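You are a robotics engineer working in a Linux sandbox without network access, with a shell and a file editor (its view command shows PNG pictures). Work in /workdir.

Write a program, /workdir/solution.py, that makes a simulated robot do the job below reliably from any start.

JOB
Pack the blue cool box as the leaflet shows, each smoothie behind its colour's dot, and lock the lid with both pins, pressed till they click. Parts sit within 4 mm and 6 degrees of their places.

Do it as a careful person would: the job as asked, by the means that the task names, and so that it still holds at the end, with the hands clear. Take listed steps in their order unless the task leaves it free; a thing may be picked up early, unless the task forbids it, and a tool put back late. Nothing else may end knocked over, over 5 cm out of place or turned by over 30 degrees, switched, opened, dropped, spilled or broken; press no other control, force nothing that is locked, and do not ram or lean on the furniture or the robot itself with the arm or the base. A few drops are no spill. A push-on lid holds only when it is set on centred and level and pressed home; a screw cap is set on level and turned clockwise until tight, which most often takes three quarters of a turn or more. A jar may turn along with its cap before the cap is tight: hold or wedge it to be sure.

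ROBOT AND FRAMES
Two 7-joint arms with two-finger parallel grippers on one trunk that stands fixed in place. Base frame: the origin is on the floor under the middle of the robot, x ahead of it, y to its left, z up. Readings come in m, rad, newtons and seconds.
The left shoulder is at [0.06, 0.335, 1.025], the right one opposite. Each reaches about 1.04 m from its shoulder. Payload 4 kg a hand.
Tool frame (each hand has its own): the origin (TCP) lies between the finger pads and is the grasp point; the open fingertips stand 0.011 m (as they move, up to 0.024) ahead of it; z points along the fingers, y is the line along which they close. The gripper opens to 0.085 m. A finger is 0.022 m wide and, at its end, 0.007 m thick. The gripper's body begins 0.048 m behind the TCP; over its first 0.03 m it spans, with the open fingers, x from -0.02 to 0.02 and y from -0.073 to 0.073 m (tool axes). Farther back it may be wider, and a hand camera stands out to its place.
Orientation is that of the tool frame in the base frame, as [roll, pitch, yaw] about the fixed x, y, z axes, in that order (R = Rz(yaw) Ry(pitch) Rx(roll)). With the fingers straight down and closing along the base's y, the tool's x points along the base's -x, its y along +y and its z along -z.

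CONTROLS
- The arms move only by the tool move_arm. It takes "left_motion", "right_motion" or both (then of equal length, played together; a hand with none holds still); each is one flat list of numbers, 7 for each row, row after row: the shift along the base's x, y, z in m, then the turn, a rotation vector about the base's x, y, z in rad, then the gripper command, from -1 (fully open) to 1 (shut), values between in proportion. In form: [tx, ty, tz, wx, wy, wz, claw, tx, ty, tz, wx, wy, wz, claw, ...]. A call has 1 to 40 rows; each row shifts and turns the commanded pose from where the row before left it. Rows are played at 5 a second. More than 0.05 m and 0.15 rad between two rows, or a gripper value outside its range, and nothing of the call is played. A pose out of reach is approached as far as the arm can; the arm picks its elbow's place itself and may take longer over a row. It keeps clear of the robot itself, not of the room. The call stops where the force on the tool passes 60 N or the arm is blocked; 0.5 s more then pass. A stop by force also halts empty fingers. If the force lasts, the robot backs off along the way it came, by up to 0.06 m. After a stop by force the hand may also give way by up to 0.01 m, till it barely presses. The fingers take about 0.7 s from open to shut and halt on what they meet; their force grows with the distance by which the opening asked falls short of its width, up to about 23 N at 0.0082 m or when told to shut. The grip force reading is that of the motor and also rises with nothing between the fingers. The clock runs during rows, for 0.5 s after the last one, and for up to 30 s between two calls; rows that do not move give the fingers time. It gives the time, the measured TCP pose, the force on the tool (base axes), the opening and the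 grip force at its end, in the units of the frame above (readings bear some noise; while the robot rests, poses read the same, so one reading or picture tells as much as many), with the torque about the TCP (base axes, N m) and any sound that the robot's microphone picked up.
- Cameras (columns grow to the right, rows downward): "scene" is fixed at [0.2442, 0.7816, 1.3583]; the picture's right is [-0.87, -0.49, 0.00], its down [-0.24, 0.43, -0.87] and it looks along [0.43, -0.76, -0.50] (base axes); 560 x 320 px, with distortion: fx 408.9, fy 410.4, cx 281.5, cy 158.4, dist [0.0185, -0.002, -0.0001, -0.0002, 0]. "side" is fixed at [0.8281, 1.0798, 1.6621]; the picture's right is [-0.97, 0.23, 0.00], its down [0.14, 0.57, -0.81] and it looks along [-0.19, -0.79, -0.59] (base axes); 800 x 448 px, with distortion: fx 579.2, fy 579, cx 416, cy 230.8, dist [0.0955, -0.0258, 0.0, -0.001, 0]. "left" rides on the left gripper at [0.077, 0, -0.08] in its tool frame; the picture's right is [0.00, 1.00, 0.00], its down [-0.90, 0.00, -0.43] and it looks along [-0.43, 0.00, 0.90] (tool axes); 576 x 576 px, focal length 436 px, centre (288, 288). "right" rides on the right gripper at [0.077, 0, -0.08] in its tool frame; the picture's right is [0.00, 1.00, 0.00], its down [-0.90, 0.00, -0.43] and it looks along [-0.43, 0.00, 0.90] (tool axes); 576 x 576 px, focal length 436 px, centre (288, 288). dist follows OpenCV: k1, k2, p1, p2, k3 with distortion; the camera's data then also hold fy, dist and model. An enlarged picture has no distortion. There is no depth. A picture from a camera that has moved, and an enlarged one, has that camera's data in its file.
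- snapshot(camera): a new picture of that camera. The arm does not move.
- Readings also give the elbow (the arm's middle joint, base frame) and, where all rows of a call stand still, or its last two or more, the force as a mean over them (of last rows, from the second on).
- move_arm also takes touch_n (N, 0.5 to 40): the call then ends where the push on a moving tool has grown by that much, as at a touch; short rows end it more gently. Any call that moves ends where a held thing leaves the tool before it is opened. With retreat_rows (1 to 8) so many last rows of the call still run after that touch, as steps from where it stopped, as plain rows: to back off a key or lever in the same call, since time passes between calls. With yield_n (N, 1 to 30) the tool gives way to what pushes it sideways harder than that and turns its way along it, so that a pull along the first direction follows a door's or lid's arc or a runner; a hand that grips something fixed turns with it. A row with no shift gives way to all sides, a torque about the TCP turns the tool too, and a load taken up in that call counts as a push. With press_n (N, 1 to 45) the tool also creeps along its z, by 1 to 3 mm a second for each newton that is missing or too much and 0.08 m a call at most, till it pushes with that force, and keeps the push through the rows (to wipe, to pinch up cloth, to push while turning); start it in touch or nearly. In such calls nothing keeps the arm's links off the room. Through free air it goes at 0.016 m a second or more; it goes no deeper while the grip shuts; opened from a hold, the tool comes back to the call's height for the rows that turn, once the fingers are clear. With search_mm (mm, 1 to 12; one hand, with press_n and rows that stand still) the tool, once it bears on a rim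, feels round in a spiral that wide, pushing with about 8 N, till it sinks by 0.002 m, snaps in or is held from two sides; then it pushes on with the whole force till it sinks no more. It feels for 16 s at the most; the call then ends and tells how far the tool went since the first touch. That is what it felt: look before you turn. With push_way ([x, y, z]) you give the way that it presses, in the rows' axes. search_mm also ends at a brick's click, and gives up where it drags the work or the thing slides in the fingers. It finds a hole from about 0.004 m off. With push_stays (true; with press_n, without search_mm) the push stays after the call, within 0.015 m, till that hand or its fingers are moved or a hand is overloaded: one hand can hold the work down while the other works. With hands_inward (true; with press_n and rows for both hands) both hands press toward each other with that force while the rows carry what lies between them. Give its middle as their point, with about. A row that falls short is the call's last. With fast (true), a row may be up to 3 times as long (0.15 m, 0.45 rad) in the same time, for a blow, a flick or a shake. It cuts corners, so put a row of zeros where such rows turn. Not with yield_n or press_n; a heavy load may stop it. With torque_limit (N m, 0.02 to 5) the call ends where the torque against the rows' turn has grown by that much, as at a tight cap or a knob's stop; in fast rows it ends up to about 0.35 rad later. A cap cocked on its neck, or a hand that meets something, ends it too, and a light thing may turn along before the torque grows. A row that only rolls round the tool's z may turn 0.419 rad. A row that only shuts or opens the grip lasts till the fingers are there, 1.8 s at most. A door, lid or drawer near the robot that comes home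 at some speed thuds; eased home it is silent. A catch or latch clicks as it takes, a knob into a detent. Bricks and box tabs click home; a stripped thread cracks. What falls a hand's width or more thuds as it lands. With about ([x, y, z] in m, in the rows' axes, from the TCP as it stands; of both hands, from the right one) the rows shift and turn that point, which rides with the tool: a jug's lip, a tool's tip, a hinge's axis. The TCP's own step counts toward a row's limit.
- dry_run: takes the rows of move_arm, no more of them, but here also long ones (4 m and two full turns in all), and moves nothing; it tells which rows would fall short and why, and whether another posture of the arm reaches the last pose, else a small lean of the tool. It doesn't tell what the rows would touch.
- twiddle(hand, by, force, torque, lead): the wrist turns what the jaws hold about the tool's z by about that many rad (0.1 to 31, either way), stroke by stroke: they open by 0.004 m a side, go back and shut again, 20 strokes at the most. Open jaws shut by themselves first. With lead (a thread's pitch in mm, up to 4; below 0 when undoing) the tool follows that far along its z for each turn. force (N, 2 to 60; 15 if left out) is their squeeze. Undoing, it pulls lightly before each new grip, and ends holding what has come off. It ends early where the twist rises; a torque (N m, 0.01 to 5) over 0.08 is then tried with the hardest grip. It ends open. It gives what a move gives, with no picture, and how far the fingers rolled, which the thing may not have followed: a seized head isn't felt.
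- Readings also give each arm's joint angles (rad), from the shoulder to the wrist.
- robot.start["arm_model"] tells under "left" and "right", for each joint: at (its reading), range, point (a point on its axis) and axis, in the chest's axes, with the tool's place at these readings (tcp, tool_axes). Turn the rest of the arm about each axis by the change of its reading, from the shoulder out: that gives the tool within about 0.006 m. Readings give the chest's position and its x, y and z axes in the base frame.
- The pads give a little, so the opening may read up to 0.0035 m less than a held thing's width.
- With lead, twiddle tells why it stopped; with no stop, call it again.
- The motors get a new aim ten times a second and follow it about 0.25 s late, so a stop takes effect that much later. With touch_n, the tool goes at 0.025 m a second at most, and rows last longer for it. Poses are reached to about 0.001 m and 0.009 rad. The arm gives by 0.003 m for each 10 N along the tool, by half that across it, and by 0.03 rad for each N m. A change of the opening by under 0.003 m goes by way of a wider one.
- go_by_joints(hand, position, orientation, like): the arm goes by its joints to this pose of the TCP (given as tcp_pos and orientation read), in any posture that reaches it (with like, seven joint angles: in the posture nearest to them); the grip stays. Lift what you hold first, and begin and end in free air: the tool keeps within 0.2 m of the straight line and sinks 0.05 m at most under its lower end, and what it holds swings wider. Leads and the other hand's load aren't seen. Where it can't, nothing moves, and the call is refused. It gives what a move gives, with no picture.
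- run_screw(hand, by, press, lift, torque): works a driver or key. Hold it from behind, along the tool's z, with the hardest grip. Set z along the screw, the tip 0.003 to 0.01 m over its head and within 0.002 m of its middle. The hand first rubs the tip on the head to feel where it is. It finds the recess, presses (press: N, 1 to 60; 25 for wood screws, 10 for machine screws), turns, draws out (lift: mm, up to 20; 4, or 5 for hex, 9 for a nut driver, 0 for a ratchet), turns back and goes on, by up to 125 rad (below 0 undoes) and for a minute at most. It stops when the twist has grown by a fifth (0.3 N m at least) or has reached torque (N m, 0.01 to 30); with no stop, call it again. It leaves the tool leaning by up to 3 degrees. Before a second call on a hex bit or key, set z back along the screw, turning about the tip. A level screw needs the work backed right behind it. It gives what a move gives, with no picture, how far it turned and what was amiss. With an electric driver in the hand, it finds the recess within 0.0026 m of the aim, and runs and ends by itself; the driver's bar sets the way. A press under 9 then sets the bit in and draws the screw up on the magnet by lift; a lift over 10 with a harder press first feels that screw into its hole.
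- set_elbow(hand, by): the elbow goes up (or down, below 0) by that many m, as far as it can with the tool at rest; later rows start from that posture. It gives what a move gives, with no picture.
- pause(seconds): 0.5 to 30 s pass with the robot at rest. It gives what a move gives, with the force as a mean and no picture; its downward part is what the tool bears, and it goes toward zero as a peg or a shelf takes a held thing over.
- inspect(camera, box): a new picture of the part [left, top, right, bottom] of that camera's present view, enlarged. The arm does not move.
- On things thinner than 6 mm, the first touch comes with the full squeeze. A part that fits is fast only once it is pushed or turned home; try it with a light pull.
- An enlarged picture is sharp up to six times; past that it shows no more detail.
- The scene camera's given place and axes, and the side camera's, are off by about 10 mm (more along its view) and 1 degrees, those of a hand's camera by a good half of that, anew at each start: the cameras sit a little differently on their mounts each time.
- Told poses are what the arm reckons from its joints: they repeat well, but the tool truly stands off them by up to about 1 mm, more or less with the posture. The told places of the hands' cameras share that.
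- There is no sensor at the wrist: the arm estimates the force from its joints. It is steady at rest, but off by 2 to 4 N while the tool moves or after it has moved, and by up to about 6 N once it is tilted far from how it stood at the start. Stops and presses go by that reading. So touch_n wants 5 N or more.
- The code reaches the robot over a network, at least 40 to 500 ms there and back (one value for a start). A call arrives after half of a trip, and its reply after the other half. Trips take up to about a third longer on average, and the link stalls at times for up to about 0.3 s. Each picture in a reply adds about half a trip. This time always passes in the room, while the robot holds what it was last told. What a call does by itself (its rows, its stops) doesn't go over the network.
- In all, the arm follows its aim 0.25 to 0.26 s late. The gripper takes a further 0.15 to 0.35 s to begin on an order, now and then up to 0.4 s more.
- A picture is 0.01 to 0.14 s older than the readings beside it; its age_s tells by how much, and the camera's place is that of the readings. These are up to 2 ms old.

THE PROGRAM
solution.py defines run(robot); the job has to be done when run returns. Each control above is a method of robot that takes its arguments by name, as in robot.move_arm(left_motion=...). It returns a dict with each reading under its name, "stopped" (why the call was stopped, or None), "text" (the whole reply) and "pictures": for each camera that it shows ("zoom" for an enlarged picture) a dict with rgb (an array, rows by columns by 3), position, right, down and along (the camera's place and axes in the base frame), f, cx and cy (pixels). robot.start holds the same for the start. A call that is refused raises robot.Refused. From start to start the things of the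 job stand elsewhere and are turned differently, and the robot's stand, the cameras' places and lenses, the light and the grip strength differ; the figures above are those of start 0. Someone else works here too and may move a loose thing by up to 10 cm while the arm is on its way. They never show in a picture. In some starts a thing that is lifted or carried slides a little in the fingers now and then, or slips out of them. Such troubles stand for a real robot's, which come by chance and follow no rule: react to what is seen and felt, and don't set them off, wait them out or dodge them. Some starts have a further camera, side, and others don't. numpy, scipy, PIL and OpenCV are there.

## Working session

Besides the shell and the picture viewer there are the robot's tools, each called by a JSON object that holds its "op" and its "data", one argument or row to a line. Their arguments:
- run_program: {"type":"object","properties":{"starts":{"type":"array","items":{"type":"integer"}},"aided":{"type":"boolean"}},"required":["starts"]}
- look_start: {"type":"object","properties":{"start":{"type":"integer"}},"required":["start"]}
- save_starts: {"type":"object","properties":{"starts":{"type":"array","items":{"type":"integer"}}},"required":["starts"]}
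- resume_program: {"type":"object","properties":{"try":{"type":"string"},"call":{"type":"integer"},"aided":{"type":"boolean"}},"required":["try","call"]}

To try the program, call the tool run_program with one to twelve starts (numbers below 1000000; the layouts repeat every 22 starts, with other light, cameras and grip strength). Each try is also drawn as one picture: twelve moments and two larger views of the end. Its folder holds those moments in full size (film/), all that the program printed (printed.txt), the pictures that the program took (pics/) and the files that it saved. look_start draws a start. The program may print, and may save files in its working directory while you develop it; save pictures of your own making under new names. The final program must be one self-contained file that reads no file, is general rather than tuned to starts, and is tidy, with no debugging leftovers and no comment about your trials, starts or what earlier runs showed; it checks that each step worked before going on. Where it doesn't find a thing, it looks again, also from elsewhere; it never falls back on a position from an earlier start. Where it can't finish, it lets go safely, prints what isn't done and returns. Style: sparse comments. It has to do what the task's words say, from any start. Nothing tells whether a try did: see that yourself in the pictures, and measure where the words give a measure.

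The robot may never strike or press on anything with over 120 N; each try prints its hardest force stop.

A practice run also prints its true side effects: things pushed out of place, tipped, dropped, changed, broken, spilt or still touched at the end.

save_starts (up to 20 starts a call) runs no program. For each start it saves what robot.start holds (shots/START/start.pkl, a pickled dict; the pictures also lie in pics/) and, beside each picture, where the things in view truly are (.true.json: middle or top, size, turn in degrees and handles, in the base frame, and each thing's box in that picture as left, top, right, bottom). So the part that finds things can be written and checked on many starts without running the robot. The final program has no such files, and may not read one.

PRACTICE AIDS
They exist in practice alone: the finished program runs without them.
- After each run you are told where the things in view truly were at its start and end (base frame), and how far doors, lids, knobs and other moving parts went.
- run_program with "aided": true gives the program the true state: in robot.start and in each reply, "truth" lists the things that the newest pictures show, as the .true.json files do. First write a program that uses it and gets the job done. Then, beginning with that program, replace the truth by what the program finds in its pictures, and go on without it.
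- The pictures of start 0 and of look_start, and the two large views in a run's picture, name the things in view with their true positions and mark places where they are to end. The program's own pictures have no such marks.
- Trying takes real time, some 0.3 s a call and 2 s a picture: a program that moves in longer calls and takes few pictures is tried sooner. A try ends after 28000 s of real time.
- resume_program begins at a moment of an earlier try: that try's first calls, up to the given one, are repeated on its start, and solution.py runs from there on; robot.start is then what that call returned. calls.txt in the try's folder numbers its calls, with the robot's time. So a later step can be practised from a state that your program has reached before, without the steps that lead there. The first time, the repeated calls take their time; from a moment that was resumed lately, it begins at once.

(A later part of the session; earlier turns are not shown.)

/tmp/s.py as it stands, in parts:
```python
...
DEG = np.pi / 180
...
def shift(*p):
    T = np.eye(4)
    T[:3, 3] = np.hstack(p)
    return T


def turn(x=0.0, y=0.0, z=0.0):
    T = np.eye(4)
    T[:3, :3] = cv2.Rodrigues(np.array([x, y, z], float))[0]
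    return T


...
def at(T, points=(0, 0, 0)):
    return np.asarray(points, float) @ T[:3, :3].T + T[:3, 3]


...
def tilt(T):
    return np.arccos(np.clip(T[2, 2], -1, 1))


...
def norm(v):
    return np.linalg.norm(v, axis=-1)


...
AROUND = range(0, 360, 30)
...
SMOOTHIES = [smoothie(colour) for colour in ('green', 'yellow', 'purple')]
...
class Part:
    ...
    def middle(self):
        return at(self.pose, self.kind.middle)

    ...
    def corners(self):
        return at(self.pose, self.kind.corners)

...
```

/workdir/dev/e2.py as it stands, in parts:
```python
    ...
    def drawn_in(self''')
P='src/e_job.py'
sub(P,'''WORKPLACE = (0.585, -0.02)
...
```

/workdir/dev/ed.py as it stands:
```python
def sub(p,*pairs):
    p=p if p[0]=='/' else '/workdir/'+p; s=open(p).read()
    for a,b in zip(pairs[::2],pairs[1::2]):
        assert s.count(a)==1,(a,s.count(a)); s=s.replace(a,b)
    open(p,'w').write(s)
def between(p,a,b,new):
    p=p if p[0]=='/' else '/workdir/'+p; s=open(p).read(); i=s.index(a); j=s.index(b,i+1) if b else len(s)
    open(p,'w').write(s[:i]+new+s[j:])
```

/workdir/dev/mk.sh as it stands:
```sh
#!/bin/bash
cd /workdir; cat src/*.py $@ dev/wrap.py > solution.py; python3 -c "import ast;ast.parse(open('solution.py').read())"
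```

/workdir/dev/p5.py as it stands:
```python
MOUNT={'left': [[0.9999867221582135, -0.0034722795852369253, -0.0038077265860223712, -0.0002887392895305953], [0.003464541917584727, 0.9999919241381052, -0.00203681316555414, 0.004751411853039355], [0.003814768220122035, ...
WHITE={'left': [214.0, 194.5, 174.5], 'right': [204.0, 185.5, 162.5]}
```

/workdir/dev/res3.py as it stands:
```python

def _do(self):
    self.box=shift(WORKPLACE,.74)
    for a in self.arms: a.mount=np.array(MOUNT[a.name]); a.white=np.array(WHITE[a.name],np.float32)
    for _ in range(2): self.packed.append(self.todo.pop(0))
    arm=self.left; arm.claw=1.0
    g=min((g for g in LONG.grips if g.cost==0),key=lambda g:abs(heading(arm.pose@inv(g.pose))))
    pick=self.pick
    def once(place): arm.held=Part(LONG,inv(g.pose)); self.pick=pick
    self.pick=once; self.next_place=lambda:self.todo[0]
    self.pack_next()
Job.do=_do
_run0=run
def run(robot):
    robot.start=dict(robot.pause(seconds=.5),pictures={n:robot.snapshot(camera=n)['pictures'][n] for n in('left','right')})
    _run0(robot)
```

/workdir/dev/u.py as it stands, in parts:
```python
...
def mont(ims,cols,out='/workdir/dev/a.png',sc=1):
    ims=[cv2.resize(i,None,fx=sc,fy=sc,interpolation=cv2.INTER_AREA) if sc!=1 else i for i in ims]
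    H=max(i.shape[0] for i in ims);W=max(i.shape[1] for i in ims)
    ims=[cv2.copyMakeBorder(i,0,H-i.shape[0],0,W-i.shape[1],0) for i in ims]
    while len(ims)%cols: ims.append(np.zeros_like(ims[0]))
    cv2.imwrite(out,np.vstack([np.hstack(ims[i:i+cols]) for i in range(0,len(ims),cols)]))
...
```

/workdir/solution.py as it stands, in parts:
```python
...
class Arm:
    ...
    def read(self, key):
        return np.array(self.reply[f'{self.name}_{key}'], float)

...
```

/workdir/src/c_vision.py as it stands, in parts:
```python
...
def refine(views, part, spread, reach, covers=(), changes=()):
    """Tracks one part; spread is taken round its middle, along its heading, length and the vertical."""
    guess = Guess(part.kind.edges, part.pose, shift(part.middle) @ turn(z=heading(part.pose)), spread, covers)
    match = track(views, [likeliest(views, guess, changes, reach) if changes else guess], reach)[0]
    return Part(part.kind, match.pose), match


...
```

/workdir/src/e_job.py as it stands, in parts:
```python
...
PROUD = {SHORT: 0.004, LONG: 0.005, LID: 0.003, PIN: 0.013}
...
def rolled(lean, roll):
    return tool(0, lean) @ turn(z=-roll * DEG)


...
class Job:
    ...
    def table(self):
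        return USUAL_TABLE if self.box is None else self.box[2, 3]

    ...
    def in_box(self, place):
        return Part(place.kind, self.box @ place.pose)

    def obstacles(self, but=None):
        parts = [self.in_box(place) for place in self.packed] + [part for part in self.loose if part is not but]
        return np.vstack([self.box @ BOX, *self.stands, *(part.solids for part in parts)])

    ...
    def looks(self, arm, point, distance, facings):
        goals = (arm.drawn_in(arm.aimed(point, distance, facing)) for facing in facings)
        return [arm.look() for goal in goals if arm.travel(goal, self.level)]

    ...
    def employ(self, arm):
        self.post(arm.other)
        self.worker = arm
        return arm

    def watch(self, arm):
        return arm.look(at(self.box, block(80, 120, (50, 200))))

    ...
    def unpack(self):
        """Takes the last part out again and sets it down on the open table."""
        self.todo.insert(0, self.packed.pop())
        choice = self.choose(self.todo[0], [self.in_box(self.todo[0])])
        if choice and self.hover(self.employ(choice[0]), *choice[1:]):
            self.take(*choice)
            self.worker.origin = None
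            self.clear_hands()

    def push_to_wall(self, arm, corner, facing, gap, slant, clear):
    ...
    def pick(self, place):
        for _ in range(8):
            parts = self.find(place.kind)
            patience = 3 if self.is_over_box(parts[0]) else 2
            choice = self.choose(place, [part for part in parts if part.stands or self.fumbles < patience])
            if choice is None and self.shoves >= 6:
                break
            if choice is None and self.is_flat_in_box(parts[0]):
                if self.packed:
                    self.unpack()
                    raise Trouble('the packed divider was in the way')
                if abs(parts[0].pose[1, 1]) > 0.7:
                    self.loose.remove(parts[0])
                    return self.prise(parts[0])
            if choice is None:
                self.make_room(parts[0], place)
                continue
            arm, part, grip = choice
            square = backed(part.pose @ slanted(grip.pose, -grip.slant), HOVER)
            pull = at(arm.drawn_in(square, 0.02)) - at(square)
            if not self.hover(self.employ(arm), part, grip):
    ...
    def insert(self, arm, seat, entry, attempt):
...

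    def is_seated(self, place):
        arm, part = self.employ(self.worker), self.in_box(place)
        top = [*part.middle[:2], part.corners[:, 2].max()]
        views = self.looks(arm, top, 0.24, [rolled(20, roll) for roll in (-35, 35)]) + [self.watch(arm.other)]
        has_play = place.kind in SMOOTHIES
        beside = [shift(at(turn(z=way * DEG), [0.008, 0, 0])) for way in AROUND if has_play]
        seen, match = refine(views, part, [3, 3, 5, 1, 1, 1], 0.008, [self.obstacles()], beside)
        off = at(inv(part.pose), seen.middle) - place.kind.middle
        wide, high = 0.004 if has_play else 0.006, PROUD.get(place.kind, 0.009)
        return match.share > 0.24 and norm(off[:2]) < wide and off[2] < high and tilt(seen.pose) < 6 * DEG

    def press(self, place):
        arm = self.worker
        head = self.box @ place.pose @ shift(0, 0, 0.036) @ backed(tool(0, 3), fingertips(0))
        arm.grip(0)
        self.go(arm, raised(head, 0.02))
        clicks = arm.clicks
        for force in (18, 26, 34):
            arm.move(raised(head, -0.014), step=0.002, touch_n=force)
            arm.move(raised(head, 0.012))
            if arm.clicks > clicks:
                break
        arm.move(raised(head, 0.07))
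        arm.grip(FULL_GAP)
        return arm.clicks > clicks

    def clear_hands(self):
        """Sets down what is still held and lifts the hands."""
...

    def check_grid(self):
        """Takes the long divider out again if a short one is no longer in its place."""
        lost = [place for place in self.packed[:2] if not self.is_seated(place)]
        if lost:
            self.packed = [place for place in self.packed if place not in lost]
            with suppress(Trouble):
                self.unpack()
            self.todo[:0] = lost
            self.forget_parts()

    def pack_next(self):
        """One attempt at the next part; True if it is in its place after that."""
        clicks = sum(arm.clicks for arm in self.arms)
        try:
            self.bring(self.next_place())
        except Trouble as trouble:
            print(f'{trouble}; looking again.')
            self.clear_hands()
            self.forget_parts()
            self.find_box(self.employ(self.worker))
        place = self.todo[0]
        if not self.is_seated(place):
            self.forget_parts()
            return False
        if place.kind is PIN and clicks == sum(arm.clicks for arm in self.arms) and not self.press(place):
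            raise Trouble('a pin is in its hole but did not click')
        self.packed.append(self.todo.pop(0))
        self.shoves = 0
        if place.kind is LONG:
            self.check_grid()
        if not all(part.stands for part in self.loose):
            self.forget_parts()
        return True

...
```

View /workdir/dev/a.png

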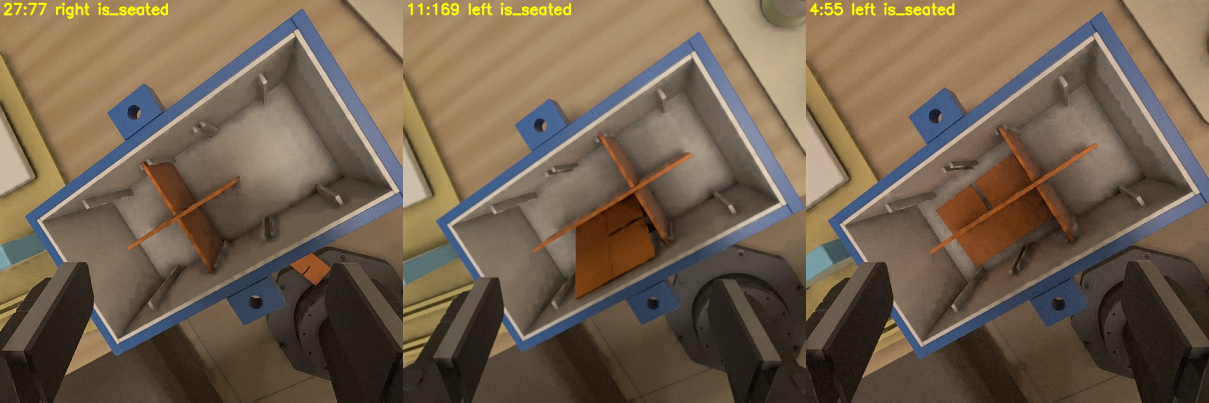

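```bash
cd /workdir && python3 - <<'EOF'
import sys; sys.path.insert(0,'dev')
from ed import *
between('src/e_job.py','    def is_seated(','    def press(','''    def looks_at(self, place):
        arm, part = self.employ(self.worker), self.in_box(place)
        top = [*part.middle[:2], part.corners[:, 2].max()]
        return self.looks(arm, top, 0.24, [rolled(20, roll) for roll in (-35, 35)]) + [self.watch(arm.other)]

    def seen_at(self, place, views, changes=()):
        return refine(views, self.in_box(place), [3, 3, 5, 1, 1, 1], 0.008, [self.obstacles()], changes)

    def is_seated(self, place, views):
        has_play = place.kind in SMOOTHIES
        beside = [shift(at(turn(z=way * DEG), [0.008, 0, 0])) for way in AROUND if has_play]
        seen, match = self.seen_at(place, views, beside)
        off = seen.middle - self.in_box(place).middle
        wide, high = 0.004 if has_play else 0.006, PROUD.get(place.kind, 0.009)
        return match.share > 0.24 and norm(off[:2]) < wide and off[2] < high and tilt(seen.pose) < 6 * DEG

''')
sub('src/e_job.py','def check_grid(self):','def check_grid(self, views):','if not self.is_seated(place)]','if self.seen_at(place, views)[1].share < 0.15]',
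'        if not self.is_seated(place):\n','        views = self.looks_at(place)\n        if not self.is_seated(place, views):\n','self.check_grid()','self.check_grid(views)',
'''            self.worker.origin = None
            self.clear_hands()
''','''            self.worker.origin = None
''','''                self.unpack()
            self.todo[:0] = lost
''','''                self.unpack()
            self.todo[:0] = lost
            self.clear_hands()
''','"""Takes the last part out again and sets it down on the open table."""','"""Takes hold of the last part again, to be set down on the open table."""')
EOF
grep -n "is_seated" dev/wrap.py; dev/mk.sh dev/p5.py dev/res3.py
```

```text
75:_patch(Job,'is_seated',lambda r,job,place:print('SEATED',place.kind.name,r))
```

```bash
cd /workdir && sed -i "s/lambda r,job,place:print('SEATED'/lambda r,job,place,views:print('SEATED'/" dev/wrap.py && dev/mk.sh dev/p5.py dev/res3.py
```

```text
(no output)
```

{"op": "resume_program", "data": {
  "try": "027_start60",
  "call": 140,
  "aided": true
}}

```text
start 60: the program ran to its end; ended at 308 s after 24 calls; force stops 0; side effects: none; picture: runs/031_start60/film.png
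truly, at the start (base frame, m): blue cool box middle [0.786, -0.045, 0.801], turned -87.0 degrees; short divider middle [0.604, 0.329, 0.785], turned -93.0 degrees; short divider middle [0.598, 0.193, 0.785], turned -93.0 degrees; long divider middle [0.556, 0.263, 0.785], turned -93.0 degrees; ice pack middle [0.655, 0.327, 0.799], turned -3.0 degrees; ice pack middle [0.649, 0.191, 0.799], turned -3.0 degrees; green smoothie bottle middle [0.594, -0.245, 0.799], turned -88.0 degrees; green smoothie bottle middle [0.679, -0.243, 0.799], turned -88.0 degrees; yellow smoothie bottle middle [0.597, -0.33, 0.799], turned -88.0 degrees; yellow smoothie bottle middle [0.682, -0.328, 0.799], turned -88.0 degrees; purple smoothie bottle middle [0.599, -0.415, 0.799], turned -88.0 degrees; purple smoothie bottle middle [0.684, -0.413, 0.799], turned -88.0 degrees; cool box lid middle [0.784, 0.253, 0.772], turned -93.0 degrees; locking pin middle [0.78, -0.268, 0.766], turned -88.0 degrees; locking pin middle [0.782, -0.338, 0.766], turned -88.0 degrees; yellow packing board middle [0.702, 0.256, 0.751], turned -93.0 degrees
truly, at the end (base frame, m): blue cool box middle [0.583, -0.019, 0.801], turned -90.0 degrees; short divider middle [0.583, 0.006, 0.79], turned -180.0 degrees; short divider middle [0.584, -0.046, 0.79], turned 0.0 degrees; long divider middle [0.583, -0.019, 0.79], turned -90.0 degrees; ice pack middle [0.655, 0.327, 0.799], turned -3.0 degrees; ice pack middle [0.649, 0.191, 0.799], turned -3.0 degrees; green smoothie bottle middle [0.594, -0.245, 0.799], turned -88.0 degrees; green smoothie bottle middle [0.679, -0.243, 0.799], turned -88.0 degrees; yellow smoothie bottle middle [0.597, -0.33, 0.799], turned -88.0 degrees; yellow smoothie bottle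 middle [0.682, -0.328, 0.799], turned -88.0 degrees; purple smoothie bottle middle [0.599, -0.415, 0.799], turned -88.0 degrees; purple smoothie bottle middle [0.684, -0.413, 0.799], turned -88.0 degrees; cool box lid middle [0.784, 0.253, 0.772], turned -93.0 degrees; locking pin middle [0.78, -0.268, 0.766], turned -88.0 degrees; locking pin middle [0.782, -0.338, 0.766], turned -88.0 degrees; yellow packing board middle [0.702, 0.256, 0.751], turned -93.0 degrees
                                                                                                                                                                                                                                                                                                                                                                                                                                                                                                                                                                                                                                                                                                                                                                                                                                                                                                                                                                                                                                                                                                                                                                                                                                                                                                                                                                                                                                                                                                                                                                                                                                                                                                                                                                                                                                                                                                                                                                                                        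                                                                                                                                                                                                                                                                                                                                                                                                                                                                                                                                                                                        end
```

```bash
cd /workdir && grep -av " pic\|carry t" runs/031_start60/printed.txt | sed 's/(left hand): the force on.*//' | tr -s ' ' | cut -c1-200 | tail -16
```

```text
 #12 l insert t 286.3 [0.5835, -0.0346, 0.946] [3.134, -0.012, -1.565] F [0.2, 0.6, 2.1] gap 0.0029 
 #13 l insert t 287.4 [0.5845, -0.0335, 0.9424] [3.136, 0.0, -1.566] F [1.1, 1.1, 2.2] gap 0.0029 
 #14 l insert t 292.6 [0.5841, -0.0345, 0.8518] [3.138, 0.0, -1.566] F [-2.4, 2.8, 0.8] gap 0.0029 {'touch_n': 7} ["stopped in row 21 
 RELEASE [ 0.4 -0.2 22.3]
 #15 l insert t 294.3 [0.584, -0.0345, 0.852] [3.138, 0.0, -1.566] F [-1.6, 3.4, 1.3] gap 0.0108 
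 #16 l insert t 296.4 [0.5839, -0.0338, 0.9595] [3.138, -0.002, -1.566] F [-0.4, 1.7, -0.8] gap 0.0108 
 #17 l insert t 298.7 [0.584, -0.034, 0.9596] [3.138, 0.0, -1.566] F [-0.1, 2.7, 0.9] gap 0.0853 
 #19 l looks_at t 302.1 [0.5566, -0.0335, 0.9631] [-2.941, -0.284, -0.644] F [-0.6, 0.0, 0.8] gap 0.0853 
 #22 l looks_at t 306.2 [0.5552, -0.005, 0.963] [2.941, -0.284, 0.642] F [-2.2, 0.0, 0.7] gap 0.0853 
 TRACK is_seated/seen_at [6, 7, 8] share 0.55 moved [0.9 0.3 1.6] [ 0. -0.4 0.1] long divider [ 0.584 -0.019 0.791] tilt 0.4 yaw 0.0 | err [ 1.3 -0.2 0.8] true tilt 0 yaw -90.0
SEATED long divider True
 TRACK check_grid/seen_at [6, 7, 8] share 0.37 moved [ 0.1 -0.4 0.6] [-0. 0.2 -0. ] short divider [ 0.584 -0.046 0.79 ] tilt 0.2 yaw 89.9 | err [-0.2 0.1 -0.2] true tilt 0 yaw 0.0
 TRACK check_grid/seen_at [6, 7, 8] share 0.65 moved [-0.5 -4.2 0.5] [-0.2 -0.2 0.1] short divider [0.588 0.006 0.79 ] tilt 0.3 yaw 90.1 | err [ 4.6 0.5 -0.3] true tilt 0 yaw -180.0
The cool box is packed and both pins have clicked.
CPU 4.6134941099999995
 end
```

```bash
cd /workdir && cat src/*.py > solution.py; python3 -c "import ast;ast.parse(open('solution.py').read())"; awk 'length>120' solution.py; wc -l solution.py; rm -rf old/src_032; cp -r src old/src_032
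```

```text
1581 solution.py
```

{"op": "run_program", "data": {
  "starts": [71,72,73,74,75,76,77,78,79,80,81,82]
}}

```text
start 71: the program ran to its end; ended at 680 s after 474 calls; force stops 0; side effects: none; picture: runs/032_start71/film.png
truly, at the start (base frame, m): blue cool box middle [0.822, -0.034, 0.801], turned -90.0 degrees; short divider middle [0.614, 0.347, 0.785], turned -97.0 degrees; short divider middle [0.596, 0.212, 0.785], turned -97.0 degrees; long divider middle [0.561, 0.285, 0.785], turned -97.0 degrees; ice pack middle [0.664, 0.34, 0.799], turned -7.0 degrees; ice pack middle [0.647, 0.205, 0.799], turned -7.0 degrees; green smoothie bottle middle [0.571, -0.273, 0.799], turned -80.0 degrees; green smoothie bottle middle [0.655, -0.258, 0.799], turned -80.0 degrees; yellow smoothie bottle middle [0.586, -0.357, 0.799], turned -80.0 degrees; yellow smoothie bottle middle [0.67, -0.342, 0.799], turned -80.0 degrees; purple smoothie bottle middle [0.601, -0.44, 0.799], turned -80.0 degrees; purple smoothie bottle middle [0.685, -0.425, 0.799], turned -80.0 degrees; cool box lid middle [0.787, 0.256, 0.772], turned -97.0 degrees; locking pin middle [0.758, -0.268, 0.766], turned -80.0 degrees; locking pin middle [0.771, -0.337, 0.766], turned -80.0 degrees; yellow packing board middle [0.705, 0.266, 0.751], turned -97.0 degrees
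truly, at the end (base frame, m): blue cool box middle [0.59, -0.02, 0.801], turned -90.0 degrees; short divider middle [0.59, 0.006, 0.79], turned -180.0 degrees; short divider middle [0.59, -0.047, 0.79], turned 0.0 degrees; long divider middle [0.59, -0.02, 0.79], turned 90.0 degrees; ice pack middle [0.59, 0.074, 0.804], turned -90.0 degrees; ice pack middle [0.59, -0.114, 0.804], turned -90.0 degrees; green smoothie bottle middle [0.564, 0.035, 0.804], turned -80.0 degrees; green smoothie bottle middle [0.617, 0.035, 0.804], turned -50.0 degrees; yellow smoothie bottle middle [0.564, -0.02, 0.804], turned -80.0 degrees; yellow smoothie bottle middle [0.617, -0.019, 0.804], turned -80.0 degrees; purple smoothie bottle middle [0.563, -0.073, 0.804], turned -80.0 degrees; purple smoothie bottle middle [0.616, -0.072, 0.804], turned -80.0 degrees; cool box lid middle [0.589, -0.021, 0.881], turned 90.0 degrees; locking pin middle [0.516, -0.02, 0.867], turned -80.0 degrees; locking pin middle [0.663, -0.02, 0.867], turned -80.0 degrees
the box is not where it was; looking again.
The cool box is packed and both pins have clicked.

start 72: the program ran to its end; ended at 698 s after 461 calls; force stops 0; side effects: none; picture: runs/032_start72/film.png
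truly, at the start (base frame, m): blue cool box middle [0.785, -0.029, 0.801], turned -93.0 degrees; short divider middle [0.583, 0.35, 0.785], turned -91.0 degrees; short divider middle [0.581, 0.214, 0.785], turned -91.0 degrees; long divider middle [0.537, 0.283, 0.785], turned -91.0 degrees; ice pack middle [0.634, 0.349, 0.799], turned -1.0 degrees; ice pack middle [0.632, 0.213, 0.799], turned -1.0 degrees; green smoothie bottle middle [0.576, -0.238, 0.799], turned -87.0 degrees; green smoothie bottle middle [0.661, -0.234, 0.799], turned -87.0 degrees; yellow smoothie bottle middle [0.58, -0.323, 0.799], turned -87.0 degrees; yellow smoothie bottle middle [0.665, -0.319, 0.799], turned -87.0 degrees; purple smoothie bottle middle [0.585, -0.408, 0.799], turned -87.0 degrees; purple smoothie bottle middle [0.67, -0.404, 0.799], turned -87.0 degrees; cool box lid middle [0.765, 0.279, 0.772], turned -91.0 degrees; locking pin middle [0.762, -0.257, 0.766], turned -87.0 degrees; locking pin middle [0.766, -0.327, 0.766], turned -87.0 degrees; yellow packing board middle [0.683, 0.28, 0.751], turned -91.0 degrees
truly, at the end (base frame, m): blue cool box middle [0.588, -0.016, 0.801], turned -89.0 degrees; short divider middle [0.588, 0.01, 0.79], turned -179.0 degrees; short divider middle [0.589, -0.042, 0.79], turned 1.0 degrees; long divider middle [0.589, -0.016, 0.79], turned -89.0 degrees; ice pack middle [0.588, 0.077, 0.804], turned -89.0 degrees; ice pack middle [0.59, -0.11, 0.804], turned -89.0 degrees; green smoothie bottle middle [0.562, 0.036, 0.804], turned -87.0 degrees; green smoothie bottle middle [0.614, 0.037, 0.804], turned -57.0 degrees; yellow smoothie bottle middle [0.561, -0.015, 0.804], turned -88.0 degrees; yellow smoothie bottle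 middle [0.614, -0.015, 0.804], turned -87.0 degrees; purple smoothie bottle middle [0.562, -0.068, 0.804], turned -84.0 degrees; purple smoothie bottle middle [0.616, -0.068, 0.804], turned -86.0 degrees; cool box lid middle [0.589, -0.016, 0.881], turned 91.0 degrees; locking pin middle [0.514, -0.017, 0.867], turned -86.0 degrees; locking pin middle [0.662, -0.015, 0.867], turned -86.0 degrees
the box is not where it was; looking again.
The cool box is packed and both pins have clicked.

start 73: the program ran to its end; ended at 1515 s after 728 calls; force stops 0; side effects: none; picture: runs/032_start73/film.png
truly, at the start (base frame, m): blue cool box middle [0.752, -0.015, 0.801], turned -113.0 degrees; short divider middle [0.593, 0.361, 0.785], turned -89.0 degrees; short divider middle [0.595, 0.225, 0.785], turned -89.0 degrees; long divider middle [0.549, 0.292, 0.785], turned -89.0 degrees; ice pack middle [0.644, 0.362, 0.799], turned 1.0 degrees; ice pack middle [0.646, 0.226, 0.799], turned 1.0 degrees; green smoothie bottle middle [0.601, -0.242, 0.799], turned -87.0 degrees; green smoothie bottle middle [0.686, -0.238, 0.799], turned -87.0 degrees; yellow smoothie bottle middle [0.605, -0.327, 0.799], turned -87.0 degrees; yellow smoothie bottle middle [0.69, -0.323, 0.799], turned -87.0 degrees; purple smoothie bottle middle [0.609, -0.412, 0.799], turned -87.0 degrees; purple smoothie bottle middle [0.694, -0.408, 0.799], turned -87.0 degrees; cool box lid middle [0.777, 0.297, 0.772], turned -89.0 degrees; locking pin middle [0.787, -0.261, 0.766], turned -87.0 degrees; locking pin middle [0.791, -0.331, 0.766], turned -87.0 degrees; cream packing board middle [0.72, -0.324, 0.751], turned -87.0 degrees
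truly, at the end (base frame, m): blue cool box middle [0.585, -0.019, 0.801], turned -90.0 degrees; short divider middle [0.585, 0.007, 0.79], turned -180.0 degrees; short divider middle [0.586, -0.045, 0.79], turned 0.0 degrees; long divider middle [0.586, -0.019, 0.79], turned -90.0 degrees; ice pack middle [0.585, 0.074, 0.804], turned -90.0 degrees; ice pack middle [0.587, -0.113, 0.804], turned -90.0 degrees; green smoothie bottle middle [0.559, 0.035, 0.804], turned -87.0 degrees; green smoothie bottle middle [0.612, 0.035, 0.804], turned -52.0 degrees; yellow smoothie bottle middle [0.558, -0.017, 0.804], turned -87.0 degrees; yellow smoothie bottle middle [0.612, -0.018, 0.804], turned -82.0 degrees; purple smoothie bottle middle [0.56, -0.071, 0.804], turned -87.0 degrees; purple smoothie bottle middle [0.612, -0.071, 0.804], turned -86.0 degrees; cool box lid middle [0.585, -0.019, 0.881], turned -90.0 degrees; locking pin middle [0.511, -0.019, 0.867], turned -86.0 degrees; locking pin middle [0.659, -0.018, 0.867], turned -87.0 degrees
the short divider slipped out of the left hand; looking again.
the fingers did not get the short divider; looking again.
The cool box is packed and both pins have clicked.

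start 74: the program ran to its end; ended at 1177 s after 641 calls; force stops 0; side effects: none; picture: runs/032_start74/film.png
truly, at the start (base frame, m): blue cool box middle [0.801, 0.018, 0.801], turned -85.0 degrees; short divider middle [0.591, 0.375, 0.785], turned -89.0 degrees; short divider middle [0.593, 0.239, 0.785], turned -89.0 degrees; long divider middle [0.547, 0.306, 0.785], turned -89.0 degrees; ice pack middle [0.642, 0.376, 0.799], turned 1.0 degrees; ice pack middle [0.644, 0.24, 0.799], turned 1.0 degrees; green smoothie bottle middle [0.571, -0.236, 0.799], turned -87.0 degrees; green smoothie bottle middle [0.656, -0.232, 0.799], turned -87.0 degrees; yellow smoothie bottle middle [0.574, -0.321, 0.799], turned -87.0 degrees; yellow smoothie bottle middle [0.659, -0.317, 0.799], turned -87.0 degrees; purple smoothie bottle middle [0.578, -0.406, 0.799], turned -87.0 degrees; purple smoothie bottle middle [0.663, -0.402, 0.799], turned -87.0 degrees; cool box lid middle [0.775, 0.31, 0.772], turned -89.0 degrees; locking pin middle [0.757, -0.256, 0.766], turned -87.0 degrees; locking pin middle [0.76, -0.326, 0.766], turned -87.0 degrees; yellow packing board middle [0.693, 0.308, 0.751], turned -89.0 degrees
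truly, at the end (base frame, m): blue cool box middle [0.586, -0.018, 0.801], turned -90.0 degrees; short divider middle [0.586, 0.008, 0.79], turned 0.0 degrees; short divider middle [0.587, -0.045, 0.79], turned 0.0 degrees; long divider middle [0.587, -0.018, 0.79], turned -89.0 degrees; ice pack middle [0.588, 0.074, 0.804], turned -90.0 degrees; ice pack middle [0.587, -0.113, 0.804], turned -90.0 degrees; green smoothie bottle middle [0.56, 0.035, 0.804], turned -85.0 degrees; green smoothie bottle middle [0.614, 0.035, 0.804], turned -57.0 degrees; yellow smoothie bottle middle [0.56, -0.018, 0.804], turned -88.0 degrees; yellow smoothie bottle middle [0.613, -0.016, 0.804], turned -88.0 degrees; purple smoothie bottle middle [0.561, -0.069, 0.804], turned -84.0 degrees; purple smoothie bottle middle [0.614, -0.071, 0.804], turned -87.0 degrees; cool box lid middle [0.586, -0.018, 0.881], turned -90.0 degrees; locking pin middle [0.512, -0.019, 0.867], turned -87.0 degrees; locking pin middle [0.661, -0.017, 0.868], turned -90.0 degrees
the short divider slipped out of the left hand; looking again.
the ice pack slipped out of the left hand; looking again.
The cool box is packed and both pins have clicked.

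start 75: the program ran to its end; ended at 946 s after 529 calls; force stops 0; side effects: none; picture: runs/032_start75/film.png
truly, at the start (base frame, m): blue cool box middle [0.795, -0.032, 0.801], turned -98.0 degrees; short divider middle [0.595, 0.334, 0.785], turned -89.0 degrees; short divider middle [0.598, 0.198, 0.785], turned -89.0 degrees; long divider middle [0.551, 0.265, 0.785], turned -89.0 degrees; ice pack middle [0.646, 0.335, 0.799], turned 1.0 degrees; ice pack middle [0.649, 0.199, 0.799], turned 1.0 degrees; green smoothie bottle middle [0.581, -0.262, 0.799], turned -83.0 degrees; green smoothie bottle middle [0.666, -0.251, 0.799], turned -83.0 degrees; yellow smoothie bottle middle [0.593, -0.347, 0.799], turned -83.0 degrees; yellow smoothie bottle middle [0.677, -0.336, 0.799], turned -83.0 degrees; purple smoothie bottle middle [0.604, -0.431, 0.799], turned -83.0 degrees; purple smoothie bottle middle [0.688, -0.42, 0.799], turned -83.0 degrees; cool box lid middle [0.779, 0.27, 0.772], turned -89.0 degrees; locking pin middle [0.768, -0.266, 0.766], turned -83.0 degrees; locking pin middle [0.778, -0.336, 0.766], turned -83.0 degrees; yellow packing board middle [0.697, 0.268, 0.751], turned -89.0 degrees
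truly, at the end (base frame, m): blue cool box middle [0.587, -0.019, 0.801], turned -90.0 degrees; short divider middle [0.586, 0.006, 0.79], turned 0.0 degrees; short divider middle [0.587, -0.046, 0.79], turned 0.0 degrees; long divider middle [0.586, -0.02, 0.79], turned -89.0 degrees; ice pack middle [0.586, 0.074, 0.804], turned -89.0 degrees; ice pack middle [0.587, -0.114, 0.804], turned -90.0 degrees; green smoothie bottle middle [0.56, 0.034, 0.804], turned -82.0 degrees; green smoothie bottle middle [0.614, 0.034, 0.804], turned -51.0 degrees; yellow smoothie bottle middle [0.56, -0.02, 0.804], turned -82.0 degrees; yellow smoothie bottle middle [0.613, -0.018, 0.804], turned -83.0 degrees; purple smoothie bottle middle [0.559, -0.071, 0.804], turned -79.0 degrees; purple smoothie bottle middle [0.615, -0.073, 0.804], turned -83.0 degrees; cool box lid middle [0.587, -0.02, 0.881], turned -89.0 degrees; locking pin middle [0.513, -0.02, 0.867], turned -82.0 degrees; locking pin middle [0.66, -0.019, 0.867], turned -83.0 degrees
the box is not where it was; looking again.
the short divider slipped out of the left hand; looking again.
The cool box is packed and both pins have clicked.

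start 76: the program ran to its end; ended at 691 s after 455 calls; force stops 0; side effects: none; picture: runs/032_start76/film.png
truly, at the start (base frame, m): blue cool box middle [0.752, -0.014, 0.801], turned -84.0 degrees; short divider middle [0.588, 0.341, 0.785], turned -84.0 degrees; short divider middle [0.602, 0.205, 0.785], turned -84.0 degrees; long divider middle [0.55, 0.268, 0.785], turned -84.0 degrees; ice pack middle [0.639, 0.346, 0.799], turned 6.0 degrees; ice pack middle [0.652, 0.21, 0.799], turned 6.0 degrees; green smoothie bottle middle [0.608, -0.219, 0.799], turned -96.0 degrees; green smoothie bottle middle [0.693, -0.227, 0.799], turned -96.0 degrees; yellow smoothie bottle middle [0.6, -0.303, 0.799], turned -96.0 degrees; yellow smoothie bottle middle [0.685, -0.312, 0.799], turned -96.0 degrees; purple smoothie bottle middle [0.592, -0.388, 0.799], turned -96.0 degrees; purple smoothie bottle middle [0.676, -0.396, 0.799], turned -96.0 degrees; cool box lid middle [0.777, 0.291, 0.772], turned -84.0 degrees; locking pin middle [0.79, -0.265, 0.766], turned -96.0 degrees; locking pin middle [0.783, -0.335, 0.766], turned -96.0 degrees; cream packing board middle [0.714, -0.318, 0.751], turned -96.0 degrees
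truly, at the end (base frame, m): blue cool box middle [0.587, -0.019, 0.801], turned -89.0 degrees; short divider middle [0.586, 0.007, 0.79], turned 0.0 degrees; short divider middle [0.587, -0.045, 0.79], turned 1.0 degrees; long divider middle [0.587, -0.02, 0.79], turned -89.0 degrees; ice pack middle [0.585, 0.074, 0.804], turned -89.0 degrees; ice pack middle [0.588, -0.114, 0.804], turned -89.0 degrees; green smoothie bottle middle [0.56, 0.034, 0.804], turned -95.0 degrees; green smoothie bottle middle [0.614, 0.036, 0.804], turned -65.0 degrees; yellow smoothie bottle middle [0.56, -0.019, 0.804], turned -95.0 degrees; yellow smoothie bottle middle [0.614, -0.02, 0.804], turned -95.0 degrees; purple smoothie bottle middle [0.56, -0.071, 0.804], turned -96.0 degrees; purple smoothie bottle middle [0.614, -0.071, 0.804], turned -97.0 degrees; cool box lid middle [0.587, -0.02, 0.881], turned -89.0 degrees; locking pin middle [0.513, -0.02, 0.867], turned -95.0 degrees; locking pin middle [0.661, -0.019, 0.867], turned -95.0 degrees
The cool box is packed and both pins have clicked.

start 77: the program ran to its end; ended at 752 s after 455 calls; force stops 0; side effects: none; picture: runs/032_start77/film.png
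truly, at the start (base frame, m): blue cool box middle [0.791, -0.023, 0.801], turned -79.0 degrees; short divider middle [0.613, 0.375, 0.785], turned -100.0 degrees; short divider middle [0.59, 0.241, 0.785], turned -100.0 degrees; long divider middle [0.557, 0.316, 0.785], turned -100.0 degrees; ice pack middle [0.663, 0.367, 0.799], turned -10.0 degrees; ice pack middle [0.64, 0.233, 0.799], turned -10.0 degrees; green smoothie bottle middle [0.569, -0.238, 0.799], turned -88.0 degrees; green smoothie bottle middle [0.654, -0.236, 0.799], turned -88.0 degrees; yellow smoothie bottle middle [0.571, -0.323, 0.799], turned -88.0 degrees; yellow smoothie bottle middle [0.656, -0.321, 0.799], turned -88.0 degrees; purple smoothie bottle middle [0.574, -0.408, 0.799], turned -88.0 degrees; purple smoothie bottle middle [0.659, -0.406, 0.799], turned -88.0 degrees; cool box lid middle [0.782, 0.277, 0.772], turned -100.0 degrees; locking pin middle [0.755, -0.261, 0.766], turned -88.0 degrees; locking pin middle [0.757, -0.331, 0.766], turned -88.0 degrees
truly, at the end (base frame, m): blue cool box middle [0.587, -0.018, 0.801], turned -90.0 degrees; short divider middle [0.588, 0.008, 0.79], turned 180.0 degrees; short divider middle [0.588, -0.044, 0.79], turned 180.0 degrees; long divider middle [0.587, -0.018, 0.79], turned 90.0 degrees; ice pack middle [0.587, 0.076, 0.804], turned -90.0 degrees; ice pack middle [0.587, -0.112, 0.804], turned -90.0 degrees; green smoothie bottle middle [0.561, 0.036, 0.804], turned -89.0 degrees; green smoothie bottle middle [0.615, 0.034, 0.804], turned -59.0 degrees; yellow smoothie bottle middle [0.561, -0.017, 0.804], turned -89.0 degrees; yellow smoothie bottle middle [0.612, -0.018, 0.804], turned -89.0 degrees; purple smoothie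 bottle middle [0.56, -0.07, 0.804], turned -88.0 degrees; purple smoothie bottle middle [0.614, -0.069, 0.804], turned -89.0 degrees; cool box lid middle [0.587, -0.018, 0.881], turned 90.0 degrees; locking pin middle [0.513, -0.018, 0.867], turned -88.0 degrees; locking pin middle [0.661, -0.018, 0.867], turned -88.0 degrees
The cool box is packed and both pins have clicked.

start 78: the program ran to its end; ended at 875 s after 488 calls; force stops 0; side effects: none; picture: runs/032_start78/film.png
truly, at the start (base frame, m): blue cool box middle [0.757, -0.028, 0.801], turned -94.0 degrees; short divider middle [0.608, 0.353, 0.785], turned -95.0 degrees; short divider middle [0.597, 0.218, 0.785], turned -95.0 degrees; long divider middle [0.557, 0.289, 0.785], turned -95.0 degrees; ice pack middle [0.659, 0.349, 0.799], turned -5.0 degrees; ice pack middle [0.647, 0.213, 0.799], turned -5.0 degrees; green smoothie bottle middle [0.593, -0.236, 0.799], turned -88.0 degrees; green smoothie bottle middle [0.678, -0.233, 0.799], turned -88.0 degrees; yellow smoothie bottle middle [0.596, -0.321, 0.799], turned -88.0 degrees; yellow smoothie bottle middle [0.681, -0.318, 0.799], turned -88.0 degrees; purple smoothie bottle middle [0.599, -0.406, 0.799], turned -88.0 degrees; purple smoothie bottle middle [0.684, -0.403, 0.799], turned -88.0 degrees; cool box lid middle [0.784, 0.27, 0.772], turned -95.0 degrees; locking pin middle [0.779, -0.257, 0.766], turned -88.0 degrees; locking pin middle [0.782, -0.327, 0.766], turned -88.0 degrees; cream packing board middle [0.711, -0.32, 0.751], turned -88.0 degrees
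truly, at the end (base frame, m): blue cool box middle [0.587, -0.017, 0.801], turned -89.0 degrees; short divider middle [0.587, 0.009, 0.79], turned -180.0 degrees; short divider middle [0.588, -0.043, 0.79], turned 1.0 degrees; long divider middle [0.587, -0.017, 0.79], turned 90.0 degrees; ice pack middle [0.586, 0.077, 0.804], turned -89.0 degrees; ice pack middle [0.59, -0.111, 0.804], turned -89.0 degrees; green smoothie bottle middle [0.56, 0.037, 0.804], turned -87.0 degrees; green smoothie bottle middle [0.613, 0.038, 0.804], turned -57.0 degrees; yellow smoothie bottle middle [0.56, -0.016, 0.804], turned -87.0 degrees; yellow smoothie bottle middle [0.614, -0.016, 0.804], turned -87.0 degrees; purple smoothie bottle middle [0.562, -0.07, 0.804], turned -88.0 degrees; purple smoothie bottle middle [0.616, -0.069, 0.804], turned -87.0 degrees; cool box lid middle [0.586, -0.017, 0.881], turned 91.0 degrees; locking pin middle [0.513, -0.018, 0.867], turned -87.0 degrees; locking pin middle [0.661, -0.016, 0.867], turned -88.0 degrees
the box is not where it was; looking again.
The cool box is packed and both pins have clicked.

start 79: the program ran to its end; ended at 1028 s after 507 calls; force stops 0; side effects: none; picture: runs/032_start79/film.png
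truly, at the start (base frame, m): blue cool box middle [0.767, -0.021, 0.801], turned -95.0 degrees; short divider middle [0.599, 0.37, 0.785], turned -84.0 degrees; short divider middle [0.614, 0.235, 0.785], turned -84.0 degrees; long divider middle [0.562, 0.297, 0.785], turned -84.0 degrees; ice pack middle [0.65, 0.375, 0.799], turned 6.0 degrees; ice pack middle [0.665, 0.24, 0.799], turned 6.0 degrees; green smoothie bottle middle [0.595, -0.218, 0.799], turned -92.0 degrees; green smoothie bottle middle [0.679, -0.22, 0.799], turned -92.0 degrees; yellow smoothie bottle middle [0.592, -0.302, 0.799], turned -92.0 degrees; yellow smoothie bottle middle [0.677, -0.305, 0.799], turned -92.0 degrees; purple smoothie bottle middle [0.589, -0.387, 0.799], turned -92.0 degrees; purple smoothie bottle middle [0.674, -0.39, 0.799], turned -92.0 degrees; cool box lid middle [0.788, 0.322, 0.772], turned -84.0 degrees; locking pin middle [0.779, -0.251, 0.766], turned -92.0 degrees; locking pin middle [0.776, -0.321, 0.766], turned -92.0 degrees
truly, at the end (base frame, m): blue cool box middle [0.588, -0.018, 0.801], turned -90.0 degrees; short divider middle [0.589, -0.044, 0.79], turned 0.0 degrees; short divider middle [0.588, 0.008, 0.79], turned -180.0 degrees; long divider middle [0.588, -0.018, 0.79], turned -90.0 degrees; ice pack middle [0.587, 0.076, 0.804], turned -90.0 degrees; ice pack middle [0.589, -0.113, 0.804], turned -90.0 degrees; green smoothie bottle middle [0.561, 0.036, 0.804], turned -91.0 degrees; green smoothie bottle middle [0.615, 0.036, 0.804], turned -62.0 degrees; yellow smoothie bottle middle [0.563, -0.018, 0.804], turned -92.0 degrees; yellow smoothie bottle middle [0.614, -0.017, 0.804], turned -91.0 degrees; purple smoothie bottle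 middle [0.562, -0.071, 0.804], turned -91.0 degrees; purple smoothie bottle middle [0.614, -0.07, 0.804], turned -93.0 degrees; cool box lid middle [0.588, -0.018, 0.881], turned -90.0 degrees; locking pin middle [0.514, -0.019, 0.867], turned -92.0 degrees; locking pin middle [0.662, -0.018, 0.867], turned -92.0 degrees
the short divider slipped out of the left hand; looking again.
The cool box is packed and both pins have clicked.

start 80: the program ran to its end; ended at 801 s after 466 calls; force stops 0; side effects: none; picture: runs/032_start80/film.png
truly, at the start (base frame, m): blue cool box middle [0.78, 0.001, 0.801], turned -92.0 degrees; short divider middle [0.593, 0.358, 0.785], turned -82.0 degrees; short divider middle [0.611, 0.223, 0.785], turned -82.0 degrees; long divider middle [0.557, 0.284, 0.785], turned -82.0 degrees; ice pack middle [0.643, 0.365, 0.799], turned 8.0 degrees; ice pack middle [0.662, 0.23, 0.799], turned 8.0 degrees; green smoothie bottle middle [0.584, -0.221, 0.799], turned -93.0 degrees; green smoothie bottle middle [0.669, -0.226, 0.799], turned -93.0 degrees; yellow smoothie bottle middle [0.58, -0.306, 0.799], turned -93.0 degrees; yellow smoothie bottle middle [0.664, -0.311, 0.799], turned -93.0 degrees; purple smoothie bottle middle [0.575, -0.391, 0.799], turned -93.0 degrees; purple smoothie bottle middle [0.66, -0.396, 0.799], turned -93.0 degrees; cool box lid middle [0.783, 0.315, 0.772], turned -82.0 degrees; locking pin middle [0.767, -0.259, 0.766], turned -93.0 degrees; locking pin middle [0.764, -0.329, 0.766], turned -93.0 degrees; yellow packing board middle [0.702, 0.304, 0.751], turned -82.0 degrees
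truly, at the end (base frame, m): blue cool box middle [0.586, -0.021, 0.801], turned -90.0 degrees; short divider middle [0.586, 0.005, 0.79], turned 0.0 degrees; short divider middle [0.587, -0.047, 0.79], turned 0.0 degrees; long divider middle [0.587, -0.022, 0.79], turned -89.0 degrees; ice pack middle [0.586, 0.073, 0.804], turned -90.0 degrees; ice pack middle [0.588, -0.116, 0.804], turned -90.0 degrees; green smoothie bottle middle [0.56, 0.034, 0.804], turned -94.0 degrees; green smoothie bottle middle [0.612, 0.033, 0.804], turned -64.0 degrees; yellow smoothie bottle middle [0.559, -0.022, 0.804], turned -93.0 degrees; yellow smoothie bottle middle [0.614, -0.021, 0.804], turned -93.0 degrees; purple smoothie bottle middle [0.561, -0.074, 0.804], turned -93.0 degrees; purple smoothie bottle middle [0.613, -0.074, 0.804], turned -93.0 degrees; cool box lid middle [0.586, -0.022, 0.881], turned -89.0 degrees; locking pin middle [0.513, -0.022, 0.867], turned -92.0 degrees; locking pin middle [0.66, -0.021, 0.867], turned -93.0 degrees
The cool box is packed and both pins have clicked.

start 81: the program ran to its end; ended at 718 s after 439 calls; force stops 0; side effects: none; picture: runs/032_start81/film.png
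truly, at the start (base frame, m): blue cool box middle [0.8, -0.039, 0.801], turned -90.0 degrees; short divider middle [0.576, 0.314, 0.785], turned -90.0 degrees; short divider middle [0.577, 0.178, 0.785], turned -90.0 degrees; long divider middle [0.531, 0.246, 0.785], turned -90.0 degrees; ice pack middle [0.627, 0.315, 0.799], turned 0.0 degrees; ice pack middle [0.628, 0.179, 0.799], turned 0.0 degrees; green smoothie bottle middle [0.583, -0.233, 0.799], turned -93.0 degrees; green smoothie bottle middle [0.668, -0.237, 0.799], turned -93.0 degrees; yellow smoothie bottle middle [0.579, -0.318, 0.799], turned -93.0 degrees; yellow smoothie bottle middle [0.664, -0.322, 0.799], turned -93.0 degrees; purple smoothie bottle middle [0.575, -0.403, 0.799], turned -93.0 degrees; purple smoothie bottle middle [0.659, -0.407, 0.799], turned -93.0 degrees; cool box lid middle [0.759, 0.248, 0.772], turned -90.0 degrees; locking pin middle [0.766, -0.27, 0.766], turned -93.0 degrees; locking pin middle [0.763, -0.34, 0.766], turned -93.0 degrees; yellow packing board middle [0.677, 0.247, 0.751], turned -90.0 degrees
truly, at the end (base frame, m): blue cool box middle [0.587, -0.021, 0.801], turned -90.0 degrees; short divider middle [0.586, 0.005, 0.79], turned 0.0 degrees; short divider middle [0.586, -0.047, 0.79], turned 0.0 degrees; long divider middle [0.586, -0.022, 0.79], turned -90.0 degrees; ice pack middle [0.587, 0.073, 0.804], turned -90.0 degrees; ice pack middle [0.588, -0.115, 0.804], turned -90.0 degrees; green smoothie bottle middle [0.561, 0.033, 0.804], turned -93.0 degrees; green smoothie bottle middle [0.613, 0.033, 0.804], turned -62.0 degrees; yellow smoothie bottle middle [0.56, -0.02, 0.804], turned -93.0 degrees; yellow smoothie bottle middle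 [0.614, -0.02, 0.804], turned -93.0 degrees; purple smoothie bottle middle [0.561, -0.073, 0.804], turned -92.0 degrees; purple smoothie bottle middle [0.613, -0.074, 0.804], turned -93.0 degrees; cool box lid middle [0.587, -0.021, 0.881], turned -90.0 degrees; locking pin middle [0.513, -0.021, 0.867], turned -93.0 degrees; locking pin middle [0.66, -0.02, 0.867], turned -94.0 degrees
The cool box is packed and both pins have clicked.

start 82: the program ran to its end; ended at 831 s after 473 calls; force stops 0; side effects: none; picture: runs/032_start82/film.png
truly, at the start (base frame, m): blue cool box middle [0.786, -0.045, 0.801], turned -87.0 degrees; short divider middle [0.604, 0.329, 0.785], turned -93.0 degrees; short divider middle [0.598, 0.193, 0.785], turned -93.0 degrees; long divider middle [0.556, 0.263, 0.785], turned -93.0 degrees; ice pack middle [0.655, 0.327, 0.799], turned -3.0 degrees; ice pack middle [0.649, 0.191, 0.799], turned -3.0 degrees; green smoothie bottle middle [0.594, -0.245, 0.799], turned -88.0 degrees; green smoothie bottle middle [0.679, -0.242, 0.799], turned -88.0 degrees; yellow smoothie bottle middle [0.597, -0.33, 0.799], turned -88.0 degrees; yellow smoothie bottle middle [0.682, -0.327, 0.799], turned -88.0 degrees; purple smoothie bottle middle [0.599, -0.415, 0.799], turned -88.0 degrees; purple smoothie bottle middle [0.684, -0.412, 0.799], turned -88.0 degrees; cool box lid middle [0.784, 0.253, 0.772], turned -93.0 degrees; locking pin middle [0.78, -0.267, 0.766], turned -88.0 degrees; locking pin middle [0.782, -0.337, 0.766], turned -88.0 degrees
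truly, at the end (base frame, m): blue cool box middle [0.589, -0.019, 0.801], turned -90.0 degrees; short divider middle [0.589, 0.006, 0.79], turned -180.0 degrees; short divider middle [0.59, -0.046, 0.79], turned 0.0 degrees; long divider middle [0.589, -0.02, 0.79], turned -89.0 degrees; ice pack middle [0.59, 0.075, 0.804], turned -90.0 degrees; ice pack middle [0.59, -0.114, 0.804], turned -90.0 degrees; green smoothie bottle middle [0.563, 0.035, 0.804], turned -87.0 degrees; green smoothie bottle middle [0.617, 0.033, 0.804], turned -54.0 degrees; yellow smoothie bottle middle [0.564, -0.019, 0.804], turned -88.0 degrees; yellow smoothie bottle middle [0.617, -0.02, 0.804], turned -88.0 degrees; purple smoothie bottle middle [0.565, -0.072, 0.804], turned -89.0 degrees; purple smoothie bottle middle [0.617, -0.071, 0.804], turned -87.0 degrees; cool box lid middle [0.589, -0.019, 0.881], turned -90.0 degrees; locking pin middle [0.515, -0.02, 0.867], turned -88.0 degrees; locking pin middle [0.663, -0.019, 0.867], turned -88.0 degrees
the box is not where it was; looking again.
The cool box is packed and both pins have clicked.
```

```bash
cd /workdir && cmp solution.py runs/032_start82/solution.py && echo same; sed -n 1,38p solution.py; grep -n "#" solution.py; grep -n -i "truth\|trial\|debug\|pickle\|open(\|imwrite\|earlier run" solution.py; python3 - <<'EOF'
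import ast,re
s=open('solution.py').read(); t=ast.parse(s)
names={n.name for n in ast.walk(t) if isinstance(n,(ast.FunctionDef,ast.ClassDef))}|{x.id for n in t.body if isinstance(n,ast.Assign) for tg in n.targets for x in ast.walk(tg) if isinstance(x,ast.Name)}|{(a.asname or a.name) for n in t.body if isinstance(n,(ast.Import,ast.ImportFrom)) for a in n.names}
print('unused:',[n for n in names if len(re.findall(r'\b'+n+r'\b',s))<2])
import sys; sys.path.insert(0,'dev')
from u import *
ims=[]
for k in range(71,83):
    im=cv2.imread(sorted(glob.glob(f'runs/032_start{k}/film/*.png'))[-1]); cv2.putText(im,str(k),(4,24),0,.9,(0,255,255),2); ims.append(im)
print(ims[0].shape); mont(ims,3,sc=.8)
EOF
tail -22 runs/032_start74/calls.txt | awk '{printf "%s:%s:%s ", $1,$2,substr($4,1,4)}'
```

```text
same
"""Packs the cool box: dividers, ice packs, smoothies, lid and pins, in the leaflet's order.

One hand works while the other watches. Poses are 4 x 4 matrices in metres; shapes are given in mm.
"""
from collections import namedtuple
from contextlib import suppress
from itertools import product

import cv2
import numpy as np
from numpy.linalg import inv
from scipy.ndimage import gaussian_filter1d
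from scipy.spatial.transform import Rotation

MM = 0.001
DEG = np.pi / 180
UP = np.array([0.0, 0.0, 1.0])

FULL_GAP = 0.085
UPPER_ARM = 0.4208
FOREARM = 0.3143
HAND_LENGTH = 0.31
WRIST_REACH = 0.722
USUAL_TABLE = 0.74

# The box's frame: origin under its middle, x from the dotted side to the back, y along it.
RIM = 0.1215
FLOOR = 0.012
LUG = 0.074
CELL = 0.053
POCKET = 0.0938


class Trouble(Exception):
    pass


# Geometry
26:# The box's frame: origin under its middle, x from the dotted side to the back, y along it.
38:# Geometry
183:# The parts. A part's frame has its origin under its middle and y along its length.
355:# Vision. Colours are told by the logs of red and blue over green, and of green over white.
702:# The arms
874:# The job
990:    # The box
1113:    # Finding and taking parts
1364:    # Carrying parts and putting them in
unused: ['run']
(400, 640, 3)
620:1143.2:move 621:1145.3:move 622:1145.6:dry_ 623:1147.7:move 624:1147.9:snap 625:1148.2:dry_ 626:1151.1:move 627:1151.3:snap 628:1151.6:insp 629:1153.9:move 630:1154.1:dry_ 631:1156.2:move 632:1160.4:move 633:1161.3:move 634:1164.7:move 635:1165.6:move 636:1168.1:move 637:1169.0:move 638:1170.5:move 639:1172.6:move 640:1172.8:dry_ 641:1177.3:move 
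```

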